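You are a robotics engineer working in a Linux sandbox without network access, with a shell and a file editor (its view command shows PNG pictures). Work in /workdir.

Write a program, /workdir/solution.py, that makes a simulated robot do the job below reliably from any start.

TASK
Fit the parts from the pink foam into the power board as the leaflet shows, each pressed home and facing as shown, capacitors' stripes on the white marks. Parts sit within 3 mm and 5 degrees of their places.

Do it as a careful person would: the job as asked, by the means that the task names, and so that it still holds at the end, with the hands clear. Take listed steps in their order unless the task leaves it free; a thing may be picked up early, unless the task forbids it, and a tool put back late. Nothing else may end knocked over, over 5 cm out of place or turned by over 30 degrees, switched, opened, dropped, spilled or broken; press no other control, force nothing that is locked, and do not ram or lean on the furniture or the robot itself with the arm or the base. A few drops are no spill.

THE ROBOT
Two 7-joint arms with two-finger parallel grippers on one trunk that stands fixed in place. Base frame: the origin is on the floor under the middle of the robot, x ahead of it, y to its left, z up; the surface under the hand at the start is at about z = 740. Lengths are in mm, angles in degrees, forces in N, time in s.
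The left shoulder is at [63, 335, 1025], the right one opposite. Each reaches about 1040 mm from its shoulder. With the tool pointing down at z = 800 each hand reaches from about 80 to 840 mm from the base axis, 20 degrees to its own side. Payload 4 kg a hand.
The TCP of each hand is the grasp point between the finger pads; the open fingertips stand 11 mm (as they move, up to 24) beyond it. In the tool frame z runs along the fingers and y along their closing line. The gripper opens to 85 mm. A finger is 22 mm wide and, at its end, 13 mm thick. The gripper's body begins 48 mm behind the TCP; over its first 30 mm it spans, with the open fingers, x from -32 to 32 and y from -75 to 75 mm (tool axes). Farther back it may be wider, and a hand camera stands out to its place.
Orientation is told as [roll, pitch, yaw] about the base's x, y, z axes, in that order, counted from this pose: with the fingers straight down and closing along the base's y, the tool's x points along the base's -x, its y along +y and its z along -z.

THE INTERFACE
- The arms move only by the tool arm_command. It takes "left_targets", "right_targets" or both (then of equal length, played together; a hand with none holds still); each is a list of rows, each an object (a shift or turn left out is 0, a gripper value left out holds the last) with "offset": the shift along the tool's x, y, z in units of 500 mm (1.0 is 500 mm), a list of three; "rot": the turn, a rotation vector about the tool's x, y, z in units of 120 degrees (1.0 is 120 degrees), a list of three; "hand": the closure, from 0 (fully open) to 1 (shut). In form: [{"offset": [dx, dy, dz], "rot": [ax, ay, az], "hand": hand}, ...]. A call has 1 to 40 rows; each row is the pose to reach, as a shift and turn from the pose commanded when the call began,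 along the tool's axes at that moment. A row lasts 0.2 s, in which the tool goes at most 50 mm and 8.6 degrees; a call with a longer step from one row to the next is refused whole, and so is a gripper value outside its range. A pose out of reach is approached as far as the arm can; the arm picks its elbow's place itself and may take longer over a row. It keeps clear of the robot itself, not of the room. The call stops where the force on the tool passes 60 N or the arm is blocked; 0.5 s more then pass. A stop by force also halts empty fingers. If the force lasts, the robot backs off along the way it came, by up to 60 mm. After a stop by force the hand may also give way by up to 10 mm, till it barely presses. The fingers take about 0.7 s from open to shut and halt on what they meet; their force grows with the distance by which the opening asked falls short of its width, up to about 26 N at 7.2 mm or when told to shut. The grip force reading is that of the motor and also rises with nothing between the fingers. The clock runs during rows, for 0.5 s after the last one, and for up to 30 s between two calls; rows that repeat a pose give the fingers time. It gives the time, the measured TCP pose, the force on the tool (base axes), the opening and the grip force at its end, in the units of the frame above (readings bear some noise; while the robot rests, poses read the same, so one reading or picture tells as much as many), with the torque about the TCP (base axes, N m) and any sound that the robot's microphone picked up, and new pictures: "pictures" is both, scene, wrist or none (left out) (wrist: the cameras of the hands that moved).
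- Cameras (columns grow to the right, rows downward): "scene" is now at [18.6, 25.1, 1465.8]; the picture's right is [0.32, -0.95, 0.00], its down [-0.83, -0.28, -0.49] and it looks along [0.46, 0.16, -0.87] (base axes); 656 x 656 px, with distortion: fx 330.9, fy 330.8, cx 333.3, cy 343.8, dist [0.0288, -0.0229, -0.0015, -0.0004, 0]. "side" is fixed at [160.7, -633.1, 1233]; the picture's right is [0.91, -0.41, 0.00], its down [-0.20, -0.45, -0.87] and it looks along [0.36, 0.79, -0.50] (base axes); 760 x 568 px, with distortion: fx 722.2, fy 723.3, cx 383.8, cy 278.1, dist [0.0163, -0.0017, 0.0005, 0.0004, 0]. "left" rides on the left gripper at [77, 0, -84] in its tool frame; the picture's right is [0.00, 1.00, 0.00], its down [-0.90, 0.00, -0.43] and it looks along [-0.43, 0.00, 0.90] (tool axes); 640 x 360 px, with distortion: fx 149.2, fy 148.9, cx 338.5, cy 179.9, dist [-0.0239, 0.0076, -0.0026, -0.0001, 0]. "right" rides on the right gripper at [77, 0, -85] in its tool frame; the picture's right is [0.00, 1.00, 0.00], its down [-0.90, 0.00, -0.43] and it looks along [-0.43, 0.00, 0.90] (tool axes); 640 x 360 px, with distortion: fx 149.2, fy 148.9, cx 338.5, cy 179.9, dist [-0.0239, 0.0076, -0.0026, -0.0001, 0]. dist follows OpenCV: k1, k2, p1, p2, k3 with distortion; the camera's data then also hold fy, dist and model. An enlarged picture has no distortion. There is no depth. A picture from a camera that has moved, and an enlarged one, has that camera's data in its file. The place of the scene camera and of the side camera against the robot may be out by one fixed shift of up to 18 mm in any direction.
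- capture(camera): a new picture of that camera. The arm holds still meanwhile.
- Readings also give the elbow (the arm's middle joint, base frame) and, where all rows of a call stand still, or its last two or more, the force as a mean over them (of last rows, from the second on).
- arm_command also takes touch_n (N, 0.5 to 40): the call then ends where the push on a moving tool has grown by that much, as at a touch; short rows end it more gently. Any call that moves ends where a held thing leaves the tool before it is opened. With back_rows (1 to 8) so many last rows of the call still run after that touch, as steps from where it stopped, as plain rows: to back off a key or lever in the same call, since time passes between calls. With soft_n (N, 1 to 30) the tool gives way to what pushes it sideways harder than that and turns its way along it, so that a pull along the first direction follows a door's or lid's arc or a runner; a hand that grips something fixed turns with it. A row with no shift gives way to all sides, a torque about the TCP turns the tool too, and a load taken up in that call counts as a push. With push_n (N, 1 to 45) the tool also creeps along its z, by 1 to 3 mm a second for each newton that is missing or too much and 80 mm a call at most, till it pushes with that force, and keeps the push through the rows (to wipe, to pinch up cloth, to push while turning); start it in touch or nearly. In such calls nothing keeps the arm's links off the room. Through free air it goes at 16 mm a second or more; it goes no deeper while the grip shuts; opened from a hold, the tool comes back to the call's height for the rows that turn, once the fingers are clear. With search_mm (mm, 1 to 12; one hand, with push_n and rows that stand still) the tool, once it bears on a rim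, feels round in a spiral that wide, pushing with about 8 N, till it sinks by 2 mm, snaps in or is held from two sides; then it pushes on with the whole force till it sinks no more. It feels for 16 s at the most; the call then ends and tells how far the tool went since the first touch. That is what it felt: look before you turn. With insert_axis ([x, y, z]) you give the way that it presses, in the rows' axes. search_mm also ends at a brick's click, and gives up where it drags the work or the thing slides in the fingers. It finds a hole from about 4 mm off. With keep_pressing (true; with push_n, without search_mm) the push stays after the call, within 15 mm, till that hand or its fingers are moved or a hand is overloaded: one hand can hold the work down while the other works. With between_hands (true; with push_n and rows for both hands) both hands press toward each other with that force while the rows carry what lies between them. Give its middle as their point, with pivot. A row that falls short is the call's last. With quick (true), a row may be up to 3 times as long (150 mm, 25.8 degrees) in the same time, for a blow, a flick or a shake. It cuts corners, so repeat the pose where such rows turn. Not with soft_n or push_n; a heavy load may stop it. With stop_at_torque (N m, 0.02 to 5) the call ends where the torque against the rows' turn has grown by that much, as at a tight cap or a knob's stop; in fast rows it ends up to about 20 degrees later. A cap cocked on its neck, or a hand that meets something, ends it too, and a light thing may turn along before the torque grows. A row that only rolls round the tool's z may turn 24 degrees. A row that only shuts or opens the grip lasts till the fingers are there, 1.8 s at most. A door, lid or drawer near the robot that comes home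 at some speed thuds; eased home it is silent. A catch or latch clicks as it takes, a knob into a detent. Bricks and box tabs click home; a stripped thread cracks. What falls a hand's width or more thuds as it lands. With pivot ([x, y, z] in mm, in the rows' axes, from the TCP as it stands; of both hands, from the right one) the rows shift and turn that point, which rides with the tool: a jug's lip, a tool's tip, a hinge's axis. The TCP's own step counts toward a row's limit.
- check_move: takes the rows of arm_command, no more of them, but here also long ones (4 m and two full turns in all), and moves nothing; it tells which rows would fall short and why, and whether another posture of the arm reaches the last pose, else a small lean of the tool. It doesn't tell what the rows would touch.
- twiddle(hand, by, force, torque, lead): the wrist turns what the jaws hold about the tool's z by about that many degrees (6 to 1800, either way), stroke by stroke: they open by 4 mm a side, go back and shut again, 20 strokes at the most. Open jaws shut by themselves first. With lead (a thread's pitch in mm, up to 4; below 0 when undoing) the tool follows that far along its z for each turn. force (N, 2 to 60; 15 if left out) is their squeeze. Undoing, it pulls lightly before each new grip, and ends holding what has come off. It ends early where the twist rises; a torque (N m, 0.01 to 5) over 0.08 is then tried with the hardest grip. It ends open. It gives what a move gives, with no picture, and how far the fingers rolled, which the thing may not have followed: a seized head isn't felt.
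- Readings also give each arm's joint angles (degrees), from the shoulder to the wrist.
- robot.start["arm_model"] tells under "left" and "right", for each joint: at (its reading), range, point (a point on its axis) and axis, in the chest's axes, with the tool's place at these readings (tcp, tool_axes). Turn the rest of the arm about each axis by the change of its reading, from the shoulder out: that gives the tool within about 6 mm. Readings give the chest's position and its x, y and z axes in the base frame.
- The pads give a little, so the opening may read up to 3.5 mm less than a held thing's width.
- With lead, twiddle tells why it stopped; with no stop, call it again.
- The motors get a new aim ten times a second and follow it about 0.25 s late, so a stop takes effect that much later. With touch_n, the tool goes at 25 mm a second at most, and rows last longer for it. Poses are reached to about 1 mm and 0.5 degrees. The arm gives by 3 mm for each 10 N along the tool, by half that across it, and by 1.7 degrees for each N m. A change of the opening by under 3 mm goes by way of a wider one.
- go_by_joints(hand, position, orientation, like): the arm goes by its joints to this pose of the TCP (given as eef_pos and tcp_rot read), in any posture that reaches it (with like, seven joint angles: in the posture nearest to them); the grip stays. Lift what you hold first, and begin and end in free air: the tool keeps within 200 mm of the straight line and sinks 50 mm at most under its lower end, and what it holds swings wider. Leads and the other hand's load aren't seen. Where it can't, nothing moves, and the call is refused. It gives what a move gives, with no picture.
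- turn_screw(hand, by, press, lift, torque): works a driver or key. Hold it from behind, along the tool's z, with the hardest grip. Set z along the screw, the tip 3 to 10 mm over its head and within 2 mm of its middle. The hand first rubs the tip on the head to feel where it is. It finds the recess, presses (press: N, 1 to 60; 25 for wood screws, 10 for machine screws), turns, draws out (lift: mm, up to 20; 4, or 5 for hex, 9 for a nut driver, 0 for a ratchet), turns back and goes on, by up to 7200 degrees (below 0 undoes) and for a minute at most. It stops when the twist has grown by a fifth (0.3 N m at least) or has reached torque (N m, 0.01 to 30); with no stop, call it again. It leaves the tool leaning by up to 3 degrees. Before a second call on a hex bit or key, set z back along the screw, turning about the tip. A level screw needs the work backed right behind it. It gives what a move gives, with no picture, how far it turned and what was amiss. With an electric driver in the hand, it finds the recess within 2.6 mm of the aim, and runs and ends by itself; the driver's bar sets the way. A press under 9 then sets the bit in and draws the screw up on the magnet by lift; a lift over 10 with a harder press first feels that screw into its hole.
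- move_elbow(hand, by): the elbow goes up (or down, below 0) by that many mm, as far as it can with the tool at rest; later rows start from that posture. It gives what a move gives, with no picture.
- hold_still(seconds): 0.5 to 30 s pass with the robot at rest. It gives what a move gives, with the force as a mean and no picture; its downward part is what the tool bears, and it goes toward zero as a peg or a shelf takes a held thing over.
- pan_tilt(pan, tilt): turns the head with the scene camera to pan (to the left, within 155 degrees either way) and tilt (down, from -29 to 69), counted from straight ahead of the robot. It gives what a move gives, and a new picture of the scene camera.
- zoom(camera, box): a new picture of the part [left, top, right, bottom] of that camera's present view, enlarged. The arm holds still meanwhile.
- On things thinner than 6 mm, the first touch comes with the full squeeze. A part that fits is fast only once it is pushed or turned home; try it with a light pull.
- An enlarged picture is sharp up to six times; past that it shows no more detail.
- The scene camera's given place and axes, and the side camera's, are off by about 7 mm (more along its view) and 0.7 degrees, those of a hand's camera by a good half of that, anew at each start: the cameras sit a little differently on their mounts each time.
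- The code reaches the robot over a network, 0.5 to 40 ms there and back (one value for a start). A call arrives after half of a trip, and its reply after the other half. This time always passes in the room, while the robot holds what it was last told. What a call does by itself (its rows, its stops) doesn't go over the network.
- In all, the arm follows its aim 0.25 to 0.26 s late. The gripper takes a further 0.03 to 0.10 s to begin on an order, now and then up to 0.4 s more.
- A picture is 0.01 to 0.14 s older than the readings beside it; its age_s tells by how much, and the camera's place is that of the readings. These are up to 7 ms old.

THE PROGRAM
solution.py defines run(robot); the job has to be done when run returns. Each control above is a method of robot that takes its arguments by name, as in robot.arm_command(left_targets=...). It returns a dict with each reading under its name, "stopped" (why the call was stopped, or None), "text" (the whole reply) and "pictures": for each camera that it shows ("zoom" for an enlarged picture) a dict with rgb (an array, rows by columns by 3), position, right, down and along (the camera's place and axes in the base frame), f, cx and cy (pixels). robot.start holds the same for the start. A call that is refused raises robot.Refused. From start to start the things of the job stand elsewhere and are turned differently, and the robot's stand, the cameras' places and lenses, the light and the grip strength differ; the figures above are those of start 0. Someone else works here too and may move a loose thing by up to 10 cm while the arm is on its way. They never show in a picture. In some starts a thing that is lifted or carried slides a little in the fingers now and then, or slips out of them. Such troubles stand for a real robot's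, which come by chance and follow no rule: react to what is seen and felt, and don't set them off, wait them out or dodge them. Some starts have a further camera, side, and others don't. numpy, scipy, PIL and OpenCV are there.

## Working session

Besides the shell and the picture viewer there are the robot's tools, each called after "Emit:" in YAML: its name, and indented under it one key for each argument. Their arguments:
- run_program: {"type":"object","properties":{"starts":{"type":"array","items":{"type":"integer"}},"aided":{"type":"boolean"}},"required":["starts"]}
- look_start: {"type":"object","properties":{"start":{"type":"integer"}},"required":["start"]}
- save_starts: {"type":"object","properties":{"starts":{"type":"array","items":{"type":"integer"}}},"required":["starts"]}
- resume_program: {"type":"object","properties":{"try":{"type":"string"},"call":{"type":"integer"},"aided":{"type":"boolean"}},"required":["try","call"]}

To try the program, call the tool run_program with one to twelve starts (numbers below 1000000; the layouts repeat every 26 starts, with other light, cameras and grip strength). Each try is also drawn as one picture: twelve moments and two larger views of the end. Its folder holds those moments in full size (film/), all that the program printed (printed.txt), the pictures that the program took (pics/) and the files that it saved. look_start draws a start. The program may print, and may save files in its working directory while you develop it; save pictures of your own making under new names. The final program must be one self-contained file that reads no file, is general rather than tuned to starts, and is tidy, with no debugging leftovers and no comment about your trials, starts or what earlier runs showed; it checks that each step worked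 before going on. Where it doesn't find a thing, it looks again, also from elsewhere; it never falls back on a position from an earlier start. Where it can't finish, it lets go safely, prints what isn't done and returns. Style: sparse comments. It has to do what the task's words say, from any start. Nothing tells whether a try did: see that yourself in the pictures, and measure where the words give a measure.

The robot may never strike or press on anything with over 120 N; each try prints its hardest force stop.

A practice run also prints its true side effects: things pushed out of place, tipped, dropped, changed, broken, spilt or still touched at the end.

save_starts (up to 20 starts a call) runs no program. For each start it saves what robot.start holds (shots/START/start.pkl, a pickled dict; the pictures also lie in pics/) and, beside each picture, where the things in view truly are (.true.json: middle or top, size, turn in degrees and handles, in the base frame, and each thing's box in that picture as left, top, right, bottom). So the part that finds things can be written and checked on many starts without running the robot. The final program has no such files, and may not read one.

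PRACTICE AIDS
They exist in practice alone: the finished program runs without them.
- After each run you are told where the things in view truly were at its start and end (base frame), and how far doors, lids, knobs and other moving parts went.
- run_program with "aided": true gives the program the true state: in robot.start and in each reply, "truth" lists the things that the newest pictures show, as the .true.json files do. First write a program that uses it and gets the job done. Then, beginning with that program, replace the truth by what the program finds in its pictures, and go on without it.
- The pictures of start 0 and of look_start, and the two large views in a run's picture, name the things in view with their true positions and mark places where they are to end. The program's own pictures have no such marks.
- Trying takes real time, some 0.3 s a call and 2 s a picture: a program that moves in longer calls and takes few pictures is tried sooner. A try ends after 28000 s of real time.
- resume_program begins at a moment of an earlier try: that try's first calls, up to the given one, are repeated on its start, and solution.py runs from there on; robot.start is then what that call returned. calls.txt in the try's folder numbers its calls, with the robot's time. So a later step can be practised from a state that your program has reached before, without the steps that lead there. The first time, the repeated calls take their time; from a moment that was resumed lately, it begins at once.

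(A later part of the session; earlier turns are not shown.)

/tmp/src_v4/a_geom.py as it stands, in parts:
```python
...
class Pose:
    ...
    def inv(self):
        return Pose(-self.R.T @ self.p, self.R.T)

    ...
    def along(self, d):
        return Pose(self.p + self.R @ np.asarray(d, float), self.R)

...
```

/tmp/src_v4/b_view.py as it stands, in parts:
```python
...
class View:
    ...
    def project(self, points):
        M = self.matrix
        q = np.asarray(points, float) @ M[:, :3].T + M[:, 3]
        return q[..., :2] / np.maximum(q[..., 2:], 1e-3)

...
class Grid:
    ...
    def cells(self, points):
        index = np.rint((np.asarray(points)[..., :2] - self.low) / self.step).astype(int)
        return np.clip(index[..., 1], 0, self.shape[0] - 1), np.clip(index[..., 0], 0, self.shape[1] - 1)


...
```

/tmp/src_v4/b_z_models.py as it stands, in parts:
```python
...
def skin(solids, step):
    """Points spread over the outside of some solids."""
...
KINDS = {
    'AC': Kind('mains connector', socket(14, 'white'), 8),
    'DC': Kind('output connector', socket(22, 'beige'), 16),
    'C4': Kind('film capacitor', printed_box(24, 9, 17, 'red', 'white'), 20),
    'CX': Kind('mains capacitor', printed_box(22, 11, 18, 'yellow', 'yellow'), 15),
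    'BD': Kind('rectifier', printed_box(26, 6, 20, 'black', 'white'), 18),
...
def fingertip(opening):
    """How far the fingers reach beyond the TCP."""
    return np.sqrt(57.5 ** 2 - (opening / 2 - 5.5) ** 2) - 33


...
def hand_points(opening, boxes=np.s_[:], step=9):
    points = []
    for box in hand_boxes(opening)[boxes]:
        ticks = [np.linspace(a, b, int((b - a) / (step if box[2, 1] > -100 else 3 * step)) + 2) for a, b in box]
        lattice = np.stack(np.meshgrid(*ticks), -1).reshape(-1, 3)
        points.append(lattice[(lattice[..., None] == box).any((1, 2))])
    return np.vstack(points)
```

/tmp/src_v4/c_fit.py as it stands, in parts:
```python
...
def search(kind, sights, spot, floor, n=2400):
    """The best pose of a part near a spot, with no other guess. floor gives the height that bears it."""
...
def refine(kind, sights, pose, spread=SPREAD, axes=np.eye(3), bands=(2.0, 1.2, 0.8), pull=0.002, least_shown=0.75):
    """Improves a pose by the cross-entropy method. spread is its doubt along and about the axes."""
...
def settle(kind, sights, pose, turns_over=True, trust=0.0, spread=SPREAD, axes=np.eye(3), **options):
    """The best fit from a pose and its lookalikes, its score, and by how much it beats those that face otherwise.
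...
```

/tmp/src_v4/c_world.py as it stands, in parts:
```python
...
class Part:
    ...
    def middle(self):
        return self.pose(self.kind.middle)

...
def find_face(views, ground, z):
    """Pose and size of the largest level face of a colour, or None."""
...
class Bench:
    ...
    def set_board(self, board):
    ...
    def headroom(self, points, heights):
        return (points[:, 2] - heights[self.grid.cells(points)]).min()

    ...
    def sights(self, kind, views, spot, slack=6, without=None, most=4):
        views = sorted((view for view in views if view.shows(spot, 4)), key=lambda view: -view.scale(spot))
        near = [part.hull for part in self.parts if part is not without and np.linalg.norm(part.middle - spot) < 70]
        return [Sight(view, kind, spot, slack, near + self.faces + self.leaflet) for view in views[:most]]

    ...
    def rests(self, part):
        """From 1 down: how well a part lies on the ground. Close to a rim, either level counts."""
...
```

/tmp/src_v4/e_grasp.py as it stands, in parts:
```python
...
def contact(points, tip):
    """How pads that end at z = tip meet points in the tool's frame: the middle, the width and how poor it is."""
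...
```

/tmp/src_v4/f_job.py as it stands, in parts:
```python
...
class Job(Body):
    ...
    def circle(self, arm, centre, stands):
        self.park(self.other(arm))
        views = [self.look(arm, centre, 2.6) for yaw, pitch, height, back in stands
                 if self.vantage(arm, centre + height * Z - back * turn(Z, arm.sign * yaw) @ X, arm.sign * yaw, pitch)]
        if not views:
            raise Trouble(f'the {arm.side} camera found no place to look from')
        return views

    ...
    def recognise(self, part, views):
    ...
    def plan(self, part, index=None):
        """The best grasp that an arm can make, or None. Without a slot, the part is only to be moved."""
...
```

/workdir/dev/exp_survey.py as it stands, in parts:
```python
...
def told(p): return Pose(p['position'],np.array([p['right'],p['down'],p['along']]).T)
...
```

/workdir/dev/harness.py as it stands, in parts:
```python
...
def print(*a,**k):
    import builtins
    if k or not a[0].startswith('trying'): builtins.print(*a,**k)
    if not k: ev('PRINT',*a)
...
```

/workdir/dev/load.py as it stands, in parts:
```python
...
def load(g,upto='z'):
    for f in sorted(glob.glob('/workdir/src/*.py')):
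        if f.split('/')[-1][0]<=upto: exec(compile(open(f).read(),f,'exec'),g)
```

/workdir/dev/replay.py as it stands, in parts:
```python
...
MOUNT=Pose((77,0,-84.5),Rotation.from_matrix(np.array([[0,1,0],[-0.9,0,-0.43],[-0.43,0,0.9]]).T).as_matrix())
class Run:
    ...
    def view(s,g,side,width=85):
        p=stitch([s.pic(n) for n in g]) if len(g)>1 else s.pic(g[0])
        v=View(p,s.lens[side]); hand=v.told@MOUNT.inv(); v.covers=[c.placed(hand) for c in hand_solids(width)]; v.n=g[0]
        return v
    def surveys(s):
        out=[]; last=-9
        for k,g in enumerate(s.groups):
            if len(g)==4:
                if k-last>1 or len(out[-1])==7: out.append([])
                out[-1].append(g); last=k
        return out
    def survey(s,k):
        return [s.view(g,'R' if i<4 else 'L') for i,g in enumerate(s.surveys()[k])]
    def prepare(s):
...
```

View /workdir/pics/t.png

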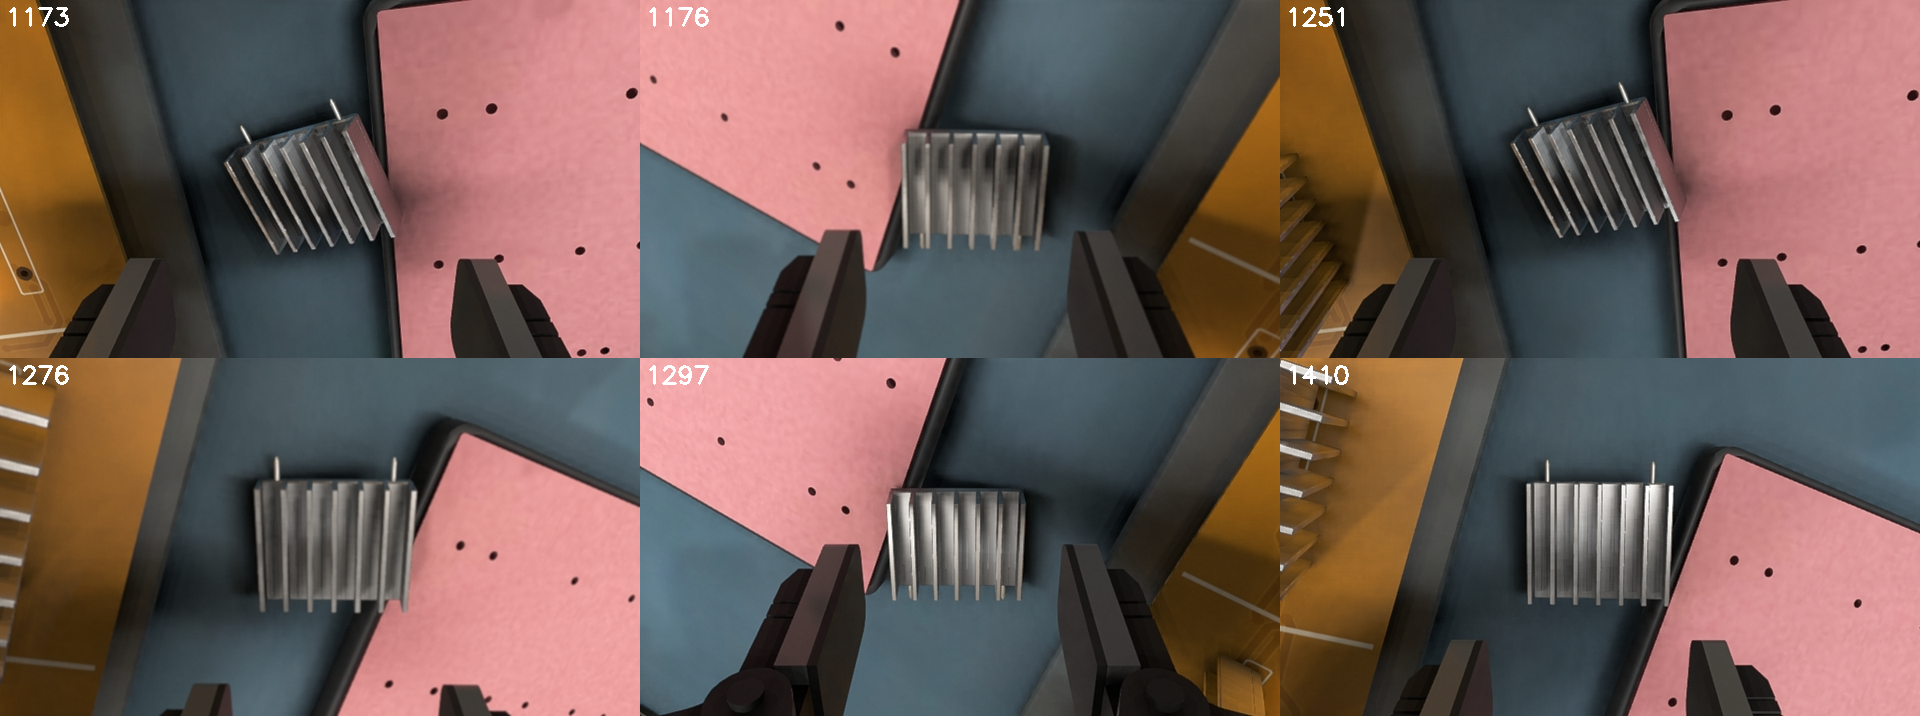

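```bash
cd /workdir && for d in runs/048_*; do echo "== $d $(tail -1 $d/calls.txt)"; cut -c1-230 $d/printed.txt | grep -v "all parts"; done
cat > /tmp/r4.py <<'E'
from replay import *
import pickle,types,time
r=Run('048_start405'); b=r.prepare()
print(len(r.surveys()), b.table, b.foam.p, b.board.p)
v=r.survey(len(r.surveys())-2); b.foam,b.foam_size=find_face(v,pinkish,b.foam.p[2]); b.set_board(b.board); b.loose=[]
kind=KINDS['HS']
views=[r.view([n],'L',60) for n in (1169,1171,1173)]
spot=np.array([530,140,752.])
best=(0,)
for dx,dy in itertools.product((-15,0,15),(-15,0,15)):
    s=spot+(dx,dy,0); sights=b.sights(kind,views,s)
    if not sights: continue
    pose,score=refine(kind,sights,b.search(kind,sights,s))
    if score>best[0]: best=score,pose
pose=best[1]; print(best[0],pose(kind.middle),pose.R, pose(kind.skin)[:,2].min(), pose(kind.skin)[:,2].max())
hover=r.view([1176],'L',50).told@MOUNT.inv(); goal=hover.along(45*Z); print(goal.p,goal.R)
for w in (50,40,32,20,10,0):
    pts=goal(hand_points(w,np.s_[:4],2)); loc=b.foam.inv()(pts); on=(np.abs(loc[:,:2])<b.foam_size/2).all(1)
    print(w,'above table',(pts[:,2].min()-b.table).round(1),'above foam',loc[on,2].min().round(1) if on.any() else None)
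own=goal.inv()(pose(kind.skin)); print(contact(own,fingertip(40)), own[:,2].min(), fingertip(40))
E
dev/py /tmp/r4.py
```

```text
== runs/048_start312 1360 1922.0 s move_elbow
trying again: a part slipped out of the fingers
trying again: a part slipped out of the fingers
trying again: the relay is not where it was seen
trying again: the blue capacitor sticks fast
== runs/048_start400 1375 2044.1 s move_elbow
trying again: the left arm was held up: stopped in row 1 (left hand): the held thing left the tool; the commanded pose is now the measured one
== runs/048_start401 1940 2940.3 s arm_command
trying again: the mains connector sticks fast
trying again: the mains connector sticks fast
trying again: a finger met something beside the mains capacitor
trying again: the rectifier was not recognised in the hand
trying again: the blue capacitor is not where it was seen
trying again: a part slipped out of the fingers
trying again: a part slipped out of the fingers
trying again: the heat sink is not where it was seen
== runs/048_start402 1170 1553.7 s move_elbow
== runs/048_start403 1148 1589.5 s arm_command
== runs/048_start404 1136 1582.7 s move_elbow
== runs/048_start405 1478 2049.5 s arm_command
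trying again: the fingers did not close on the mains capacitor as planned
trying again: the mains capacitor is not where it was seen
trying again: the left arm was held up: stopped in row 1 (left hand): the force on the tool passed its limit at 60 N (the readings are from after the stop); the commanded pose is now the measured one
trying again: the fingers did not close on the heat sink as planned
trying again: the fingers did not close on the heat sink as planned
trying again: the fingers did not close on the heat sink as planned
trying again: the heat sink could not be taken
== runs/048_start406 1406 1900.8 s move_elbow
trying again: the fingers did not close on the mains connector as planned
trying again: the mains connector is not where it was seen
== runs/048_start407 1211 1674.0 s arm_command
trying again: the mains capacitor sticks fast
== runs/048_start408 1366 1850.0 s move_elbow
trying again: a part slipped out of the fingers
trying again: a part slipped out of the fingers
trying again: the heat sink is not where it was seen
== runs/048_start409 1275 1707.5 s move_elbow
== runs/048_start410 1378 1888.4 s move_elbow
trying again: a part slipped out of the fingers
trying again: the rectifier is not where it was seen
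4 740.219900329424 [473.  -20.  753.2] [531.9 276.2 770.3]
0.19772963225841522 [521.3 138.  746.2] [[-0.3 -0.1  0.9]
 [ 0.9  0.3  0.3]
 [-0.4  0.9 -0. ]] 736.8650482586265 761.0981632901164
[511.8 138.4 775.9] [[-0.9 -0.3  0.1]
 [-0.3  0.9 -0.3]
 [ 0.  -0.4 -0.9]]
50 above table 4.0 above foam 12.0
40 above table 4.4 above foam 9.0
32 above table 5.0 above foam 7.5
20 above table 6.5 above foam 6.6
10 above table 8.1 above foam None
0 above table 10.2 above foam None
(np.float64(7.509776845019104), np.float64(40.19639817028775), inf) 20.228325481581464 22.641710972974224
```

```bash
cd /workdir && grep -n "def unsunk" -B2 -A22 src/c_world.py; grep -n "def rests" -A22 src/c_world.py; grep -n "def search" -A25 src/c_world.py; grep -n "HS" -B1 -A8 src/b_z_models.py | head -70
```

```text
176-        self.loose.append(part)
177-
178:    def unsunk(self, kind, pose):
179-        """A pose raised by the little that it reaches into the ground."""
180-        points = pose(kind.skin[kind.skin[:, 2] > 0])
181-        return pose.moved(np.clip(self.floor[self.grid.cells(points)].min() - points[:, 2].min(), 0, 2) * Z)
182-
183-    def credit(self, kind, spot):
184-        """From 1 down: halved for each time that such a part was sought there in vain."""
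185-        return 0.5 ** count_near(self.phantoms, kind, spot, 6 + kind.radius / 2)
186-
187-    def rests(self, part):
188-        """From 1 down: how well a part lies on the ground. Close to a rim, either level counts."""
189-        points = part.pose(part.kind.skin)
190-        body = points[part.kind.skin[:, 2] > 0]
191-        sunk = -np.percentile(body[:, 2] - cv2.erode(self.floor, disc(2))[self.grid.cells(body)], 3)
192-        sunk = max([sunk] + [-np.percentile(sheet.distance(points), 5) - 3 for sheet in self.leaflet])
193-        return 0.4 + 0.6 * np.exp(-(max(self.headroom(points, self.floor) - 2, sunk - 2, 0) / 4) ** 2)
194-
195-
196-class Survey:
197-    """Finds the loose parts, and whatever else stands about, in views of the whole bench."""
198-
199-    def __init__(self, bench, views):
200-        self.bench, self.views, self.grid, self.sheltered = bench, views, bench.grid, False
187:    def rests(self, part):
188-        """From 1 down: how well a part lies on the ground. Close to a rim, either level counts."""
189-        points = part.pose(part.kind.skin)
190-        body = points[part.kind.skin[:, 2] > 0]
191-        sunk = -np.percentile(body[:, 2] - cv2.erode(self.floor, disc(2))[self.grid.cells(body)], 3)
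192-        sunk = max([sunk] + [-np.percentile(sheet.distance(points), 5) - 3 for sheet in self.leaflet])
193-        return 0.4 + 0.6 * np.exp(-(max(self.headroom(points, self.floor) - 2, sunk - 2, 0) / 4) ** 2)
194-
195-
196-class Survey:
197-    """Finds the loose parts, and whatever else stands about, in views of the whole bench."""
198-
199-    def __init__(self, bench, views):
200-        self.bench, self.views, self.grid, self.sheltered = bench, views, bench.grid, False
201-        self.grounds = [self.ground_pixels(view) for view in views]
202-        self.background = surroundings(np.vstack([view.rgb[mask][::50] for view, mask in zip(views, self.grounds)]))
203-
204-    def table_colour(self, lens):
205-        """The logarithm of the commonest colour that a camera sees around the foam."""
206-        bench, angles = self.bench, np.linspace(0, 2 * np.pi, 60)
207-        ring = np.c_[np.cos(angles), np.sin(angles), -np.ones(60)]
208-        ring = bench.foam(np.vstack([ring * [*bench.foam_size * size, FOAM_RISE] for size in (0.75, 0.9, 1.05)]))
209-        ring = ring[bench.floor[self.grid.cells(ring)] < bench.table + 1]
165:    def search(self, kind, sights, spot):
166-        return search(kind, sights, spot, lambda points: self.floor[self.grid.cells(points)])[0]
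167-
168-    def plugged(self, part):
169-        """Whether a part's pins may stick in the foam or in its rim."""
170-        tips = (self.foam.inv() @ part.pose)([(*pin, -PIN) for pin in part.kind.pins])
171-        return part.pose.R[2, 2] > 0.7 and (np.abs(tips + 5.5 * Z) < (*self.foam_size / 2 + 7, 4.2)).all(1).any()
172-
173-    def dropped(self, part, pose):
174-        """Takes a part to lie right under where it was lost. A score of 0 asks for a look."""
175-        part.pose, part.score, part.failed = pose.moved(-self.headroom(pose(part.kind.skin), self.floor) * Z), 0, []
176-        self.loose.append(part)
177-
178-    def unsunk(self, kind, pose):
179-        """A pose raised by the little that it reaches into the ground."""
180-        points = pose(kind.skin[kind.skin[:, 2] > 0])
181-        return pose.moved(np.clip(self.floor[self.grid.cells(points)].min() - points[:, 2].min(), 0, 2) * Z)
182-
183-    def credit(self, kind, spot):
184-        """From 1 down: halved for each time that such a part was sought there in vain."""
185-        return 0.5 ** count_near(self.phantoms, kind, spot, 6 + kind.radius / 2)
186-
187-    def rests(self, part):
188-        """From 1 down: how well a part lies on the ground. Close to a rim, either level counts."""
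189-        points = part.pose(part.kind.skin)
190-        body = points[part.kind.skin[:, 2] > 0]
146-               bulk=transformer_bulk(23, 22, 20)),
147:    'HS': Kind('heat sink', heat_sink(), 30, faces=True, lip=8,
148-               bulk=[block(40, (-1, 9.3), (0, 33)), block(15, (-6, 0), (2, 22.5))]),
149-    'C1': Kind('bulk capacitor', can(29.7, 40, 'brown'), 10, faces=True, rolls=True),
150-}
151-
152-# The places on the board, in the order of the leaflet's steps.
153-STEPS = [
154-    [('AC', -103, -62), ('DC', 104, 20)],
155-    [('C4', -50, -20), ('CX', -64, -62), ('CX', -98, 20)],
--
159-    [('T2', 28, -62), ('T1', 12, 0)],
160:    [('HS', 5, 62), ('HS', 75, 62)],
161-    [('C1', -48, 20)],
162-]
163-
164-
165-def fingertip(opening):
166-    """How far the fingers reach beyond the TCP."""
167-    return np.sqrt(57.5 ** 2 - (opening / 2 - 5.5) ** 2) - 33
168-
```

```bash
cd /workdir && cat src/c_fit.py
```

```text
# ---------------------------------------------------------------- fitting models to pictures

RANDOM = np.random.default_rng(0)
SLANTS, CHANCE = 8, 0.12
BOUNCES = np.log([(1, 1, 1), (1, 1, 1), (0.88, 1.02, 1.1), (1.28, 0.86, 0.87), (1.2, 1.0, 0.7)])


def colour_bins(rgb):
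    coarse = (np.sqrt(np.clip(rgb, 0, 255) + 20.0) * 2.9 - 12.9).astype(np.int32)
    return (coarse[..., 0] * 36 + coarse[..., 1]) * 36 + coarse[..., 2]


def density(rgb):
    counts = np.bincount(colour_bins(rgb).ravel(), minlength=36 ** 3).astype(np.float32)
    return ndimage.gaussian_filter(counts.reshape(36, 36, 36), 0.55, truncate=2).ravel() / max(counts.sum(), 1)


def paint_density(colour, darkest, gloss, n=80000):
    shade = 1.25 * darkest ** RANDOM.random((n, 1))
    shade[::6] = 1.25 * darkest * RANDOM.uniform(0.45, 1, shade[::6].shape)
    shade[1::12] = RANDOM.uniform(1.25, 1.55, shade[1::12].shape)
    tint = RANDOM.normal(0, 0.025, (n, 3)) + BOUNCES[RANDOM.integers(0, len(BOUNCES), n)] * RANDOM.random((n, 1)) ** 2
    matt = shade * colour * np.exp(tint * np.clip(1.6 - shade, 0.5, 1.2))
    sheen = gloss * shade ** 0.4 * np.exp(tint + RANDOM.normal(0, 0.85, (n, 1)))
    return density((matt ** 2.2 + sheen ** 2.2) ** (1 / 2.2) + RANDOM.normal(0, 2.5, (n, 3)))


DENSITY = {name: paint_density(*paint) for name, paint in PAINTS.items()}


def surroundings(pixels):
    """The density of colours that are no part: those given, also in shadow, and a little of any."""
    pixels = pixels[::max(len(pixels) // 4000, 1)]
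    return density(np.vstack([pixels, pixels, pixels * 0.8, pixels * 0.6])) + 3e-5


def likeness(bins, paints, background, rivals=()):
    """From -1 to 1: how much more the pixels look like one of the paints than like the background or a rival."""
    own = np.max([DENSITY[paint][bins] for paint in paints], 0)
    other = np.max([background[bins]] + [DENSITY[paint][bins] for paint in rivals], 0)
    return (own - other) / (own + other)


def blur(image, pixels):
    return cv2.GaussianBlur(image, (0, 0), max(pixels, 0.3))


class Window:
    """A small square picture from the eye, centred on a target, with step mm to a pixel there."""

    def __init__(self, eye, target, reach, step, right=None):
        along = unit(target - eye)
        right = np.cross(along, Z if abs(along[2]) < 0.8 else X) if right is None else right
        self.right = right = unit(right - along * (along @ right))
        self.eye, self.step, self.half = eye, step, int(reach / step)
        self.size, self.range = 2 * self.half + 1, np.linalg.norm(target - eye)
        f = self.range / step
        K = np.array([[f, 0, self.half], [0, f, self.half], [0, 0, 1]]) @ [right, np.cross(along, right), along]
        self.matrix, self.to_ray = np.c_[K, -K @ eye], np.linalg.inv(K)

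    def draw(self, solids):
        """For each pixel the inverse depth, the index of the solid in front (else -1) and its normal."""
        n = self.size
        near, owner, normal = np.zeros((n, n), np.float32), np.full((n, n), -1), np.zeros((n, n, 3), np.float32)
        for index, solid in enumerate(solids):
            q = solid.corners @ self.matrix[:, :3].T + self.matrix[:, 3]
            low, high = np.zeros(2, int), np.full(2, n)
            if q[:, 2].min() > 1:
                uv = q[:, :2] / q[:, 2:]
                low, high = np.clip(uv.min(0), 0, n).astype(int), np.clip(uv.max(0) + 1, 0, n).astype(int)
            above = solid.planes[:, :3] @ self.eye + solid.planes[:, 3] + 1e-7
            front = above > 0
            if (low >= high).any() or not front.any():
                continue
            a, b, c = (-(solid.planes[:, :3] @ self.to_ray).T / above).astype(np.float32)[..., None, None]
            u, v = (np.arange(low[k], high[k], dtype=np.float32) for k in (0, 1))
            s = a * u + (b * v[:, None] + c)
            enter, cut = s[front], np.s_[low[1]:high[1], low[0]:high[0]]
            first = enter.min(0)
            hit = (first > s[~front].max(0)) & (first > near[cut])
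            near[cut][hit], owner[cut][hit] = first[hit], index
            normal[cut][hit] = solid.planes[front, :3][enter[:, hit].argmin(0)]
        return near, owner, normal


def slopes(image):
    return cv2.Sobel(image, -1, 1, 0), cv2.Sobel(image, -1, 0, 1)


def stencil(kind, eye, band, count, step, covers=(), right=None):
    """Probes of a part seen from the eye (in its frame): place, channel and signed weight. Also how rich the view is.

    Channel 0 tells edges, 1 any paint of the part, and the next ones one paint each. The last ones
    tell edges by their slant, and are used if the picture's right is given.
    """
    window = Window(eye, kind.middle, 1.08 * kind.radius + 2.5 * band, step, right)
    near, owner, normal = window.draw(kind.solids)
    paint = np.array([kind.paints.index(solid.paint) for solid in kind.solids] + [-1])[owner]
    patch = 2 * paint + np.array([solid in kind.marks for solid in kind.solids] + [False])[owner]
    edges = np.zeros(near.shape, np.float32)
    for a, b in ((np.s_[1:], np.s_[:-1]), (np.s_[:, 1:], np.s_[:, :-1])):
        jump = np.abs(near[a] - near[b]) * window.range ** 2 > 1.5 + 3 * step
        edge = (patch[a] != patch[b]) | jump | (paint[a] >= 0) & ((normal[a] * normal[b]).sum(-1) < 0.8)
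        edges[a] = np.maximum(edges[a], edge)
        edges[b] = np.maximum(edges[b], edge)
    wide = band / step
    inside = (owner >= 0).astype(np.float32)
    layers = [blur(edges, 0.4 * wide), inside] + [(paint == k).astype(np.float32) for k in range(len(kind.paints))]
    weights = np.array([layer - share * blur(layer, wide) for layer, share in zip(layers, [1] + [0.9] * 9)])
    weights[0] *= 0.5 * np.abs(weights[1:]).sum() / np.abs(weights[0]).sum() if right is None else 1.5 * wide
    spread = (blur(near, wide) + 1e-9 / window.range) / (blur(inside, wide) + 1e-9)
    near = np.where(owner >= 0, near, spread)
    total = np.abs(weights).sum()
    if covers:
        front, cover, _ = window.draw(covers)
        clutter = np.array([solid.paint != 'ground' for solid in covers] + [False])[cover]
        hidden = ((front > near) | clutter & (owner < 0)).astype(np.uint8)
        weights *= cv2.dilate(hidden, np.ones((2 * int(wide / 2) + 3,) * 2)) == 0
    sums = np.cumsum(np.abs(weights), dtype=float)
    picks = np.searchsorted(sums, (np.arange(count) + RANDOM.random(count)) * sums[-1] / count)
    channel, v, u = np.unravel_index(np.minimum(picks, len(sums) - 1), weights.shape)
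    points = eye + np.c_[u, v, np.ones(count)] @ window.to_ray.T / near[v, u, None]
    weight = np.sign(weights[channel, v, u]) * sums[-1] / total / count
    if right is not None:
        du, dv = slopes(blur(edges, 1))
        slant = np.arctan2(blur(2 * du * dv, 0.7 * wide), blur(du * du - dv * dv, 0.7 * wide))[v, u] / (2 * np.pi)
        channel = np.where(channel, channel, len(layers) + np.rint(slant * SLANTS) % SLANTS)
    probes = [part.astype(np.float32) for part in (np.c_[points, np.ones(count)].T, channel, weight)]
    return probes, total * step ** 2 / (30 * band * kind.radius)


class Sight:
    """What one view shows around a point, in the channels of a kind's stencils."""

    def __init__(self, view, kind, centre, slack=6, others=()):
        self.view, self.kind = view, kind
        scale = view.scale(centre)
        reach = 1.25 * kind.radius + slack + 6
        self.window = window = Window(view.pose.p, centre, reach, max(0.9 / scale, reach / 85))
        H, size = view.matrix[:, :3] @ window.to_ray, (window.size,) * 2
        warp = lambda image, **border: cv2.warpPerspective(
            image, H, size, flags=cv2.INTER_LINEAR | cv2.WARP_INVERSE_MAP, **border)
        self.rgb = warp(blur(view.rgb, 0.4 * window.step * scale), borderMode=cv2.BORDER_REPLICATE)
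        seen = warp(np.ones(view.rgb.shape[:2], np.float32)) > 0.99
        self.covers = view.covers + list(others)
        far = np.hypot(*(np.indices(size) - window.half)) * window.step > kind.radius + slack / 2
        paper = window.draw([solid for solid in others if solid.paint == 'paper'])[1] >= 0
        bins, around = colour_bins(self.rgb), far & seen & ~paper
        for paint in kind.paints:
            alike = around & (DENSITY[paint][bins] > 2e-4)
            if alike.sum() < 0.25 * around.sum():
                around &= ~alike
        background = surroundings(self.rgb[around])
        du, dv = slopes(blur(np.log(self.rgb + np.float32(25)), 0.7))
        across = np.array([np.sqrt(((du * np.cos(a) + dv * np.sin(a)) ** 2).mean(-1))
                           for a in np.arange(SLANTS) * np.pi / SLANTS])
        edges = np.vstack([across.max(0)[None], (across - np.roll(across, SLANTS // 2, 0)).clip(0)])
        edges = 2 * edges / (edges + 0.25) - 1
        maps = [edges[0], likeness(bins, kind.paints, background)]
        for paint in kind.paints:
            rivals = [other for other in kind.paints if other != paint and {other, paint} != {'white', 'metal'}]
            maps.append(likeness(bins, [paint], background, rivals))
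        seen[[0, -1]] = seen[:, [0, -1]] = False
        self.maps, self.seen = np.array([*maps, *edges[1:]], np.float32), seen

    def soften(self, mm):
        self.stack = np.vstack([blur(layer, mm / self.window.step) * self.seen for layer in self.maps])

    def probes(self, pose, band, count):
        """The stencil of the part at a pose. Readies the picture for it."""
        back, band = pose.inv(), max(band, 1.6 * self.window.step)
        self.soften(0.3 * band)
        return stencil(self.kind, back(self.window.eye), band, count, max(band / 2.5, self.kind.radius / 45),
                       [solid.placed(back) for solid in self.covers], back.R @ self.window.right)

    def score(self, frames, points, channel, weight):
        """How well the probes agree with the picture, for each of the 4 x 4 frames."""
        q = (self.window.matrix @ frames).astype(np.float32) @ points
        v = np.clip(q[:, 1] / q[:, 2], 0, self.window.size - 1) + channel * self.window.size
        return (cv2.remap(self.stack, q[:, 0] / q[:, 2], v, cv2.INTER_LINEAR) * weight).sum(-1)


def frames_of(kind, turns, middles):
    frames = np.tile(np.eye(4), (len(middles), 1, 1))
    frames[:, :3, :3], frames[:, :3, 3] = turns, middles - turns @ kind.middle
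    return frames


def sphere(n):
    z, a = 1 - (2 * np.arange(n) + 1) / n, np.arange(n) * np.pi * (3 - 5 ** 0.5)
    return np.c_[np.sqrt(1 - z * z) * np.cos(a), np.sqrt(1 - z * z) * np.sin(a), z]


DIRECTIONS = sphere(200)


def rough_score(kind, sights, turns, middles):
    band = 1 + kind.radius / 16
    if kind.stencils is None:
        made = [stencil(kind, kind.middle + 280 * d, band, 160, kind.radius / 26)[0] for d in DIRECTIONS]
        kind.stencils = [np.array(part) for part in zip(*made)]
    frames, total = frames_of(kind, turns, middles), 0
    for sight in sights:
        pick = (((sight.window.eye - middles)[:, None] @ turns)[:, 0] @ DIRECTIONS.T).argmax(1)
        total += sight.score(frames, *(part[pick] for part in kind.stencils))
    return total / len(sights)


def search(kind, sights, spot, floor, n=2400):
    """The best pose of a part near a spot, with no other guess. floor gives the height that bears it."""
    for sight in sights:
        sight.soften(0.6 + kind.radius / 50)
    rests = Rotation.from_rotvec([[0, 0, 0], [180, 0, 0], [0, 90, 0], [0, -90, 0]] + 2 * [[90, 0, 0], [-90, 0, 0]],
                                 degrees=True)[RANDOM.integers(0, 8, n)]
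    spin = lambda: Rotation.from_rotvec(RANDOM.uniform(0, 2 * np.pi, (n, 1)) * Z)
    turns = (spin() * (rests * spin() if kind.rolls else rests)).as_matrix()
    odd = np.arange(n) % 3 == 0
    turns[odd] = Rotation.from_quat(RANDOM.normal(size=(odd.sum(), 4))).as_matrix()
    middles = spot + RANDOM.normal(0, 1 + kind.radius / 6, (n, 3))
    drop = -(turns[:, 2] @ (kind.hull.corners - kind.middle).T).min(1)
    levels = floor(middles + RANDOM.normal(0, 8, (n, 3)))
    sunk = (turns[:, 2, 2] > 0.9) * RANDOM.choice([0, PIN], n)
    middles[:, 2] = levels + drop - sunk + odd * RANDOM.uniform(0, 4, n)
    scores = rough_score(kind, sights, turns, middles)
    for keep, brood, size in ((90, 10, 1.0), (50, 14, 0.75), (24, 22, 0.55), (12, 30, 0.4), (5, 50, 0.25)):
        order, kept = np.argsort(-scores)[:600], []
        while len(order) and len(kept) < keep:
            kept.append(order[0])
            alike = np.einsum('nij,ij->n', turns[order], turns[order[0]]) > 1 + 2 * np.cos(np.radians(18))
            order = order[~alike | (np.linalg.norm(middles[order] - middles[order[0]], axis=1) > 4)]
        parents = np.repeat(kept, brood)
        twist = Rotation.from_rotvec(RANDOM.normal(0, size, (len(parents), 3)) * [7, 7, 10], degrees=True)
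        shift = RANDOM.normal(0, size * (1 + kind.radius / 20), (len(parents), 3))
        new = twist.as_matrix() @ turns[parents], middles[parents] + shift
        scores = np.r_[scores[kept], rough_score(kind, sights, *new)]
        turns, middles = np.vstack([turns[kept], new[0]]), np.vstack([middles[kept], new[1]])
    frame = frames_of(kind, turns, middles)[scores.argmax()]
    return Pose(frame[:3, 3], frame[:3, :3]), scores.max()


SPREAD, FINE = (2, 2, 2, 6, 6, 8), (0.4, 0.4, 0.4, 1, 1, 1)


def refine(kind, sights, pose, spread=SPREAD, axes=np.eye(3), bands=(2.0, 1.2, 0.8), pull=0.002, least_shown=0.75):
    """Improves a pose by the cross-entropy method. spread is its doubt along and about the axes."""
    spread, start = np.array(spread, float), pose(kind.middle)
    mean, cover = np.zeros(6), np.eye(6)

    def frames(x):
        twist = Rotation.from_rotvec((x[:, 3:] * spread[3:]) @ axes.T, degrees=True).as_matrix()
        return frames_of(kind, twist @ pose.R, start + (x[:, :3] * spread[:3]) @ axes.T)

    def pose_at(x):
        frame = frames(x[None])[0]
        return Pose(frame[:3, 3], frame[:3, :3])

    for band in bands:
        probes = [sight.probes(pose_at(mean), band, 1800 // (len(sights) + 1) + 200)[0] for sight in sights]
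        shown = max(sum(np.abs(weight).sum() for _, _, weight in probes), least_shown * len(sights))
        agree = lambda f: sum(sight.score(f, *probe) for sight, probe in zip(sights, probes)) / shown
        for _ in range(5):
            x = RANDOM.normal(size=(40, 6)) @ np.linalg.cholesky(cover).T
            x = mean + np.vstack([x, -x])
            best = x[np.argsort(pull * (x ** 2).sum(1) - agree(frames(x)))[:14]]
            cover = 0.45 * cover + 0.55 * (best - mean).T @ (best - mean) / len(best) + 1e-5 * np.eye(6)
            mean = best.mean(0)
        cover = 1.5 * cover
    return pose_at(mean), float(agree(frames(mean[None]))[0])


def lookalikes(kind, pose, turns_over):
    """Poses in which the part fills nearly the same room."""
    spins = [turn(Z, a) for a in (range(0, 360, 45) if kind.rolls else (0, 180) if kind.faces else (0,))]
    if turns_over:
        size, swaps = kind.high - kind.low, []
        for R in Rotation.create_group('O').as_matrix():
            if np.abs(np.abs(R) @ size - size).max() < 0.25 * size.max() and \
                    not any(np.allclose(R, other @ turn(Z, 180)) or kind.rolls and np.allclose(R @ Z, other @ Z)
                            for other in swaps):
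                swaps.append(R)
        spins = [swap @ spin for swap in swaps for spin in spins]
    return [pose @ Pose(kind.middle - R @ kind.middle, R) for R in spins]


def evidence(kind, sights, pose):
    """How much of a part the pictures bear out, beyond chance."""
    frames, total = frames_of(kind, pose.R[None], pose(kind.middle)[None]), 0
    for sight in sights:
        probes, richness = sight.probes(pose, 1.0, 4000)
        total += richness * (sight.score(frames, *probes)[0] - CHANCE * np.abs(probes[2]).sum())
    return total / len(sights)


def cross_spins(kind, sights, pose):
    """The four spins of a can in which the cross on its top lies as in the pictures, if it is seen."""
    spins, darkness = np.arange(-44, 45, 2), 0
    angles = np.radians(spins[:, None, None] + np.arange(45, 360, 90)[:, None])
    radii = np.linspace(0.2, 0.6, 7) * kind.high[1]
    arms = np.stack([radii * np.cos(angles), radii * np.sin(angles), 0 * radii * angles + kind.height], -1)
    shifts = np.array(list(itertools.product(*[np.linspace(-0.75, 0.75, 7)] * 2, [0])))
    for sight in sights:
        if angle(sight.window.eye - pose(kind.height * Z), pose.R[:, 2]) < 68:
            grey, scale = np.log(sight.view.rgb[..., 1] + np.float32(25)), sight.view.scale(pose.p)
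            ridges = np.clip(blur(grey, 0.5 * scale) - blur(grey, 0.12 * scale), -0.1, 0.1)
            uv = sight.view.project(pose(arms.reshape(-1, 3) + shifts[:, None])).astype(np.float32)
            found = cv2.remap(ridges, uv, None, cv2.INTER_LINEAR).reshape(len(shifts), len(spins), -1).mean(-1).max(0)
            darkness = darkness + found - np.median(found)
    if np.max(darkness) < 0.025:
        return []
    return [pose @ Pose(R=turn(Z, spins[darkness.argmax()] + a)) for a in (0, 90, 180, 270)]


def settle(kind, sights, pose, turns_over=True, trust=0.0, spread=SPREAD, axes=np.eye(3), **options):
    """The best fit from a pose and its lookalikes, its score, and by how much it beats those that face otherwise.

    Fits near the pose have a lead of trust.
    """
    def ranked(fits):
        lead = lambda other: trust * (differ(kind, pose, other) < 40) / (1 + (pose.gap(other)[0] / 4) ** 2)
        least = max(score for _, score in fits) - 0.12
        return sorted(((other, evidence(kind, sights, other) + lead(other)) for other, score in fits if score > least),
                      key=lambda fit: -fit[1])

    shakes = RANDOM.normal(size=(3, 6)).clip(-1.5, 1.5) * spread
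    starts = lookalikes(kind, pose, turns_over) + [
        pose.turned(from_rotvec(axes @ x[3:]), pose(kind.middle)).moved(axes @ x[:3]) for x in (*shakes, *-shakes)]
    fits = ranked([refine(kind, sights, start, spread, axes, (2.0, 1.2), **options) for start in starts])
    spread = np.maximum(0.4 * np.array(spread), FINE)
    best, score = refine(kind, sights, fits[0][0], spread, axes, (1.1, 0.8), **options)
    spins = cross_spins(kind, sights, best) if kind.rolls else []
    if spins:
        fits = ranked([refine(kind, sights, spin, FINE, axes, (0.9,), **options) for spin in spins])
        best = fits[0][0]
    return best, score, fits[0][1] - max((merit for other, merit in fits if differ(kind, best, other) > 50), default=0)


def differ(kind, a, b):
    """The angle between two poses of a part, but for a half turn that changes nothing."""
    return min(a.gap(b)[1], 180 if kind.faces else a.gap(b @ Pose(R=turn(Z, 180)))[1])
```

```bash
cd /workdir && cat > /tmp/r4.py <<'E'
from replay import *
import pickle,types,time
r=Run('048_start405'); b=r.prepare()
v=r.survey(len(r.surveys())-2); b.foam,b.foam_size=find_face(v,pinkish,b.foam.p[2]); b.set_board(b.board); b.loose=[]
kind=KINDS['HS']
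robot=types.SimpleNamespace(start=pickle.load(open('/workdir/shots/312/start.pkl','rb')),Refused=RuntimeError)
job=Job(robot); job.bench=b
tiles=[]
for ns in ((1169,1171,1173),(1247,1249,1251),(1268,1270,1272),(1290,1292,1294),(1404,1406,1408)):
    views=[r.view([n],'L',60) for n in ns if n in r.J]
    spot=np.array([521,138,750.]); sights=b.sights(kind,views,spot)
    part=Part(kind,b.search(kind,sights,spot)); b.loose=[part]
    job.recognise(part,views); pose=part.pose; pts=pose(kind.skin)
    print(ns,round(part.score,2),part.middle,'tilt',round(np.degrees(np.arcsin(pose.R[2,0])),1),round(np.degrees(np.arcsin(pose.R[2,2])),1),'low',pts[:,2].min().round(1),'rests',round(b.rests(part),2),'headroom',round(b.headroom(pts,b.floor),1))
    g=job.plan(part,17) 
    if g: print('   ',g.role,g.arm.side,round(g.cost,1),g.pose.p,g.pose.R[:,2],'bite',(fingertip(g.width)-g.hold(kind.skin)[:,2].min()).round(1))
    row=[]
    for vw in views[:3]:
        im=np.ascontiguousarray(vw.rgb[...,::-1]).astype(np.uint8); c=vw.project(part.middle[None])[0]
        big=cv2.warpAffine(im,np.array([[1.6,0,200-1.6*c[0]],[0,1.6,150-1.6*c[1]]]),(400,300),flags=cv2.INTER_CUBIC)
        for s in kind.solids:
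            for uv in vw.project(pose(s.corners)): cv2.circle(big,tuple(np.rint((uv-c)*1.6+(200,150)).astype(int).tolist()),1,(0,0,255),-1)
        row.append(big)
    while len(row)<3: row.append(row[0]*0)
    tiles.append(np.vstack(row))
cv2.imwrite('/workdir/pics/t.png',np.hstack(tiles))
E
dev/py /tmp/r4.py
```

```text
(1169, 1171, 1173) 0.23 [521.8 138.  748.2] tilt 20.9 -1.1 low 738.8 rests 1.0 headroom -1.4
(1247, 1249, 1251) 0.22 [527.1 136.4 747.4] tilt 20.2 -0.0 low 738.2 rests 1.0 headroom -2.0
(1268, 1270, 1272) 0.27 [531.6 137.4 748.2] tilt 20.5 0.6 low 738.8 rests 1.0 headroom -1.4
    move left 11.3 [510.7 139.1 773.9] [ 0.1 -0.3 -0.9] bite 3.6
(1290, 1292, 1294) 0.25 [532.9 136.3 748.3] tilt 21.2 1.1 low 738.8 rests 1.0 headroom -1.4
(1404, 1406, 1408) 0.25 [530.9 138.9 747.5] tilt 15.3 0.5 low 738.6 rests 1.0 headroom -2.2
    move right 6.7 [517.9 141.8 774. ] [ 0.3 -0.2 -0.9] bite 5.5
```

View /workdir/pics/t.png

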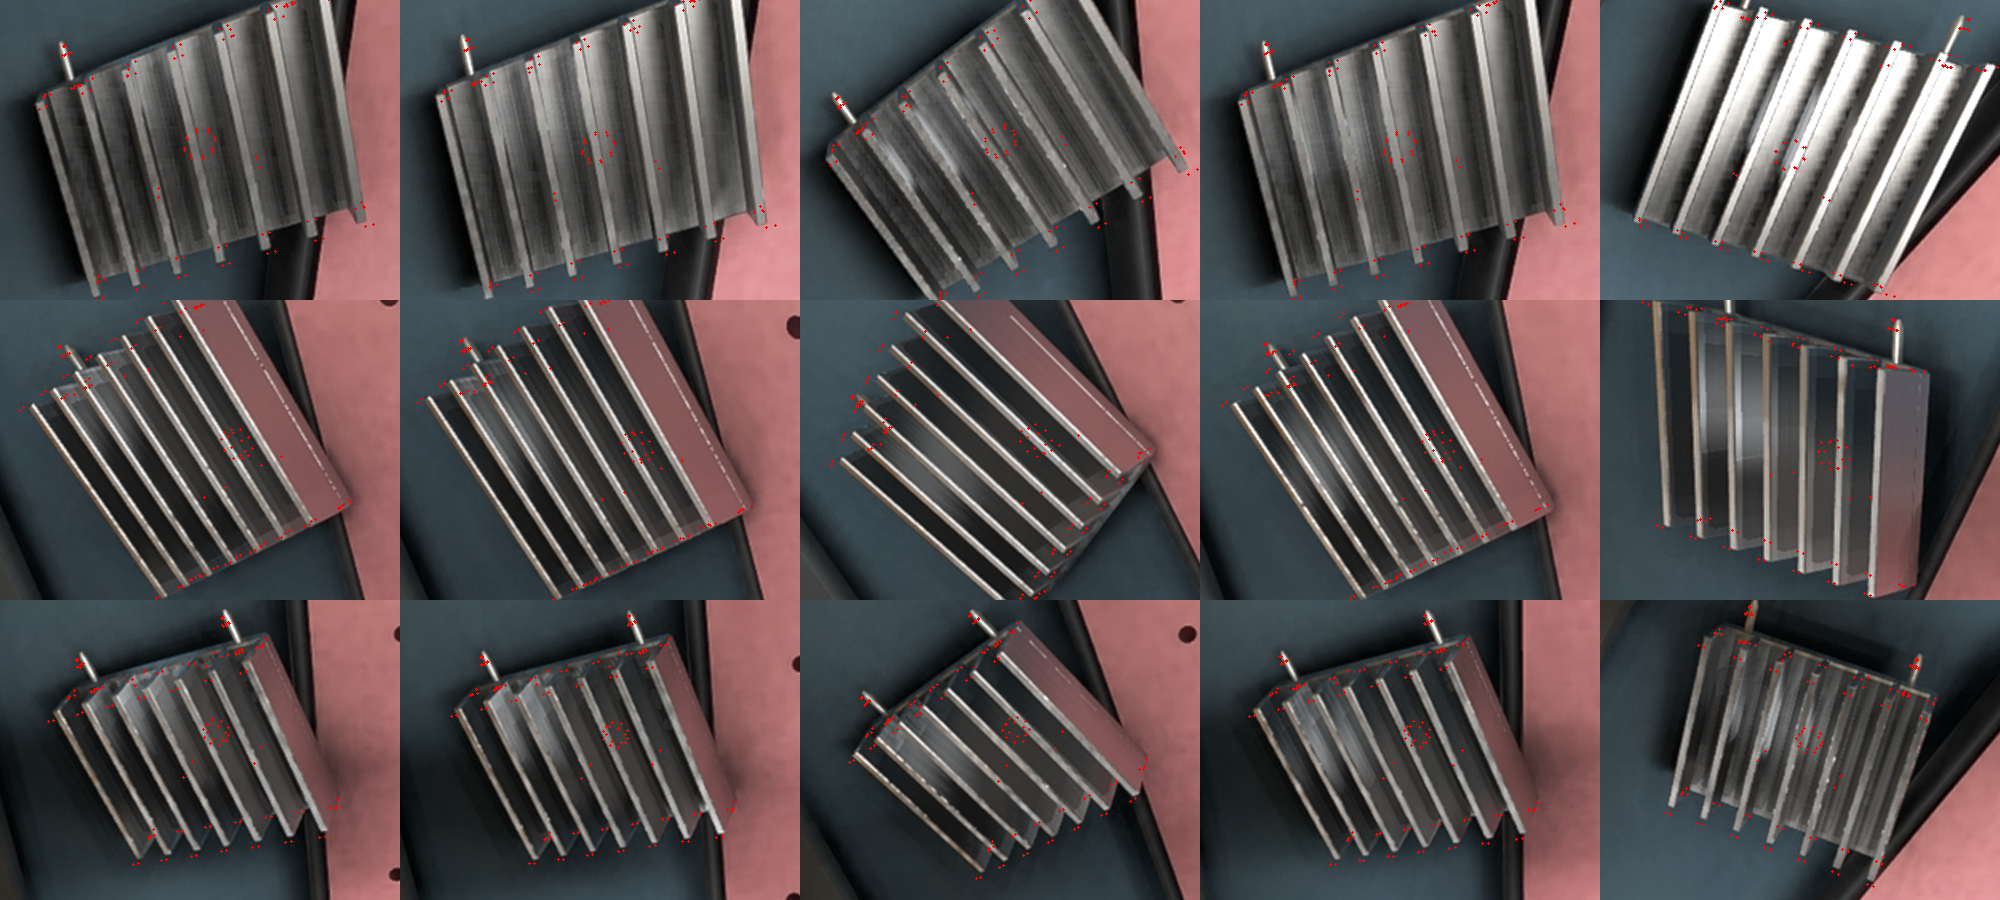

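```bash
cd /workdir && grep -n "def heat_sink" -A10 src/b_z_models.py; grep -n "class Kind" -A28 src/b_z_models.py; cat > /tmp/r5.py <<'E'
from replay import *
r=Run('048_start405'); b=r.prepare()
kind=KINDS['HS']
for ns,side,spot in (((1169,1171,1173),'L',(521,138,750)),((1268,1270,1272),'L',(531,138,750)),((1404,1406,1408),'R',(531,138,750)),((1404,1406,1408),'L',(531,138,750)),((1190,1192,1194),'R',None),((1431,1433,1435),'R',None)):
    views=[r.view([n],side,60) for n in ns if n in r.J]
    if spot is None:
        A=sum(np.eye(3)-np.outer(v.pose.R[:,2],v.pose.R[:,2]) for v in views); c=sum((np.eye(3)-np.outer(v.pose.R[:,2],v.pose.R[:,2]))@v.pose.p for v in views); spot=np.linalg.solve(A,c)
    spot=np.array(spot,float); sights=b.sights(kind,views,spot)
    pose,score,_=settle(kind,sights,refine(kind,sights,b.search(kind,sights,spot))[0])
    pts=pose(kind.skin); plate=(kind.skin[:,1]>-1.2)&(kind.skin[:,2]>0)
    print(ns,side,round(score,2),pose(kind.middle),'tilt',np.degrees(np.arcsin(pose.R[2])).round(1),'lowest',pts[:,2].min().round(1),kind.skin[pts[:,2].argmin()],'plate lowest',pts[plate,2].min().round(1),'floor',b.floor[b.grid.cells(pts)].min().round(1))
E
dev/py /tmp/r5.py
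```

```text
87:def heat_sink():
88-    fins = [block((x - 0.55, x + 0.55), (1, 9.3), (0, 33), 'metal') for x in np.linspace(-19.3, 19.3, 7)]
89-    screw = lathe([(2.3, 5.5), (2.3, 7.2)], 'metal', Pose((0, 0, 17.6), turn(X, 90)), np.arange(0, 360, 45))
90-    return [block(39.7, (-1, 1.6), (0, 33), 'metal'), block(15, (-6, -1), (2, 22.5), 'black'), screw] + fins
91-
92-
93-def skin(solids, step):
94-    """Points spread over the outside of some solids."""
95-    points = []
96-    for solid in solids:
97-        low, high = solid.corners.min(0), solid.corners.max(0)
107:class Kind:
108-    """A sort of part. Its frame is that of the board, with the origin under its body when it is home.
109-
110-    The body is what the cameras see; the bulk, where it differs, is what the fingers meet. The lip is how
111-    much of its top the giving hand leaves to the taking one.
112-    """
113-
114-    def __init__(self, name, body, pins, faces=False, rolls=False, bulk=None, lip=None):
115-        self.name, self.faces, self.rolls = name, faces, rolls
116-        self.pins = np.array([(-pins / 2, 0), (pins / 2, 0)] if np.isscalar(pins) else pins, float)
117-        legs = [lathe([(0.15, -PIN), (0.65, 1.3 - PIN), (0.65, 0.5)], 'metal', Pose((*pin, 0)), np.arange(0, 360, 60))
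118-                for pin in self.pins]
119-        self.solids, self.marks = body + legs, [solid for solid in body if np.ptp(solid.corners[:, 2]) < 0.7]
120-        corners = np.vstack([solid.corners for solid in body])
121-        self.low, self.high = corners.min(0), corners.max(0)
122-        self.height = round(self.high[2])
123-        self.lip = lip or np.clip(0.4 * self.height, 5.5, 9) + 1.5
124-        self.hull = Solid(np.vstack([solid.corners for solid in self.solids]))
125-        self.middle = (self.low + self.high) / 2
126-        self.radius = np.linalg.norm(self.hull.corners - self.middle, axis=1).max()
127-        self.paints = list(dict.fromkeys(solid.paint for solid in self.solids))
128-        self.skin = skin((bulk or body) + legs, 1.4)
129-        self.weight = 1.6e-5 * np.prod(self.high - self.low)
130-        self.stencils = None
131-
132-
133-KINDS = {
134-    'AC': Kind('mains connector', socket(14, 'white'), 8),
135-    'DC': Kind('output connector', socket(22, 'beige'), 16),
(1169, 1171, 1173) L 0.24 [521.8 138.1 746.3] tilt [20.7 69.3 -0.5] lowest 737.0 [-7.5 -6.  22.5] plate lowest 737.1 floor 740.2
(1268, 1270, 1272) L 0.26 [531.6 137.5 746.1] tilt [20.9 69.1  0.2] lowest 736.8 [-7.5 -6.   2. ] plate lowest 737.0 floor 740.2
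(1404, 1406, 1408) R 0.26 [534.1 136.  749.4] tilt [15.3 74.7  0.3] lowest 740.5 [-7.5 -6.   2. ] plate lowest 742.1 floor 740.2
(1404, 1406, 1408) L 0.23 [530.9 139.  745.7] tilt [15.1 74.8  1.4] lowest 736.5 [-7.5 -6.   2. ] plate lowest 738.1 floor 740.2
(1190, 1192, 1194) R 0.0 [-16274.5  19846.2    763.6] tilt [ -6.7  40.4 -48.8] lowest 747.6 [20. -1. 33.] plate lowest 747.6 floor 740.2
(1431, 1433, 1435) R 0.0 [-7374.8 -3104.2   764.7] tilt [-18.1  27.   56.6] lowest 740.9 [15.1 -0.2 -5.8] plate lowest 745.0 floor 740.2
```

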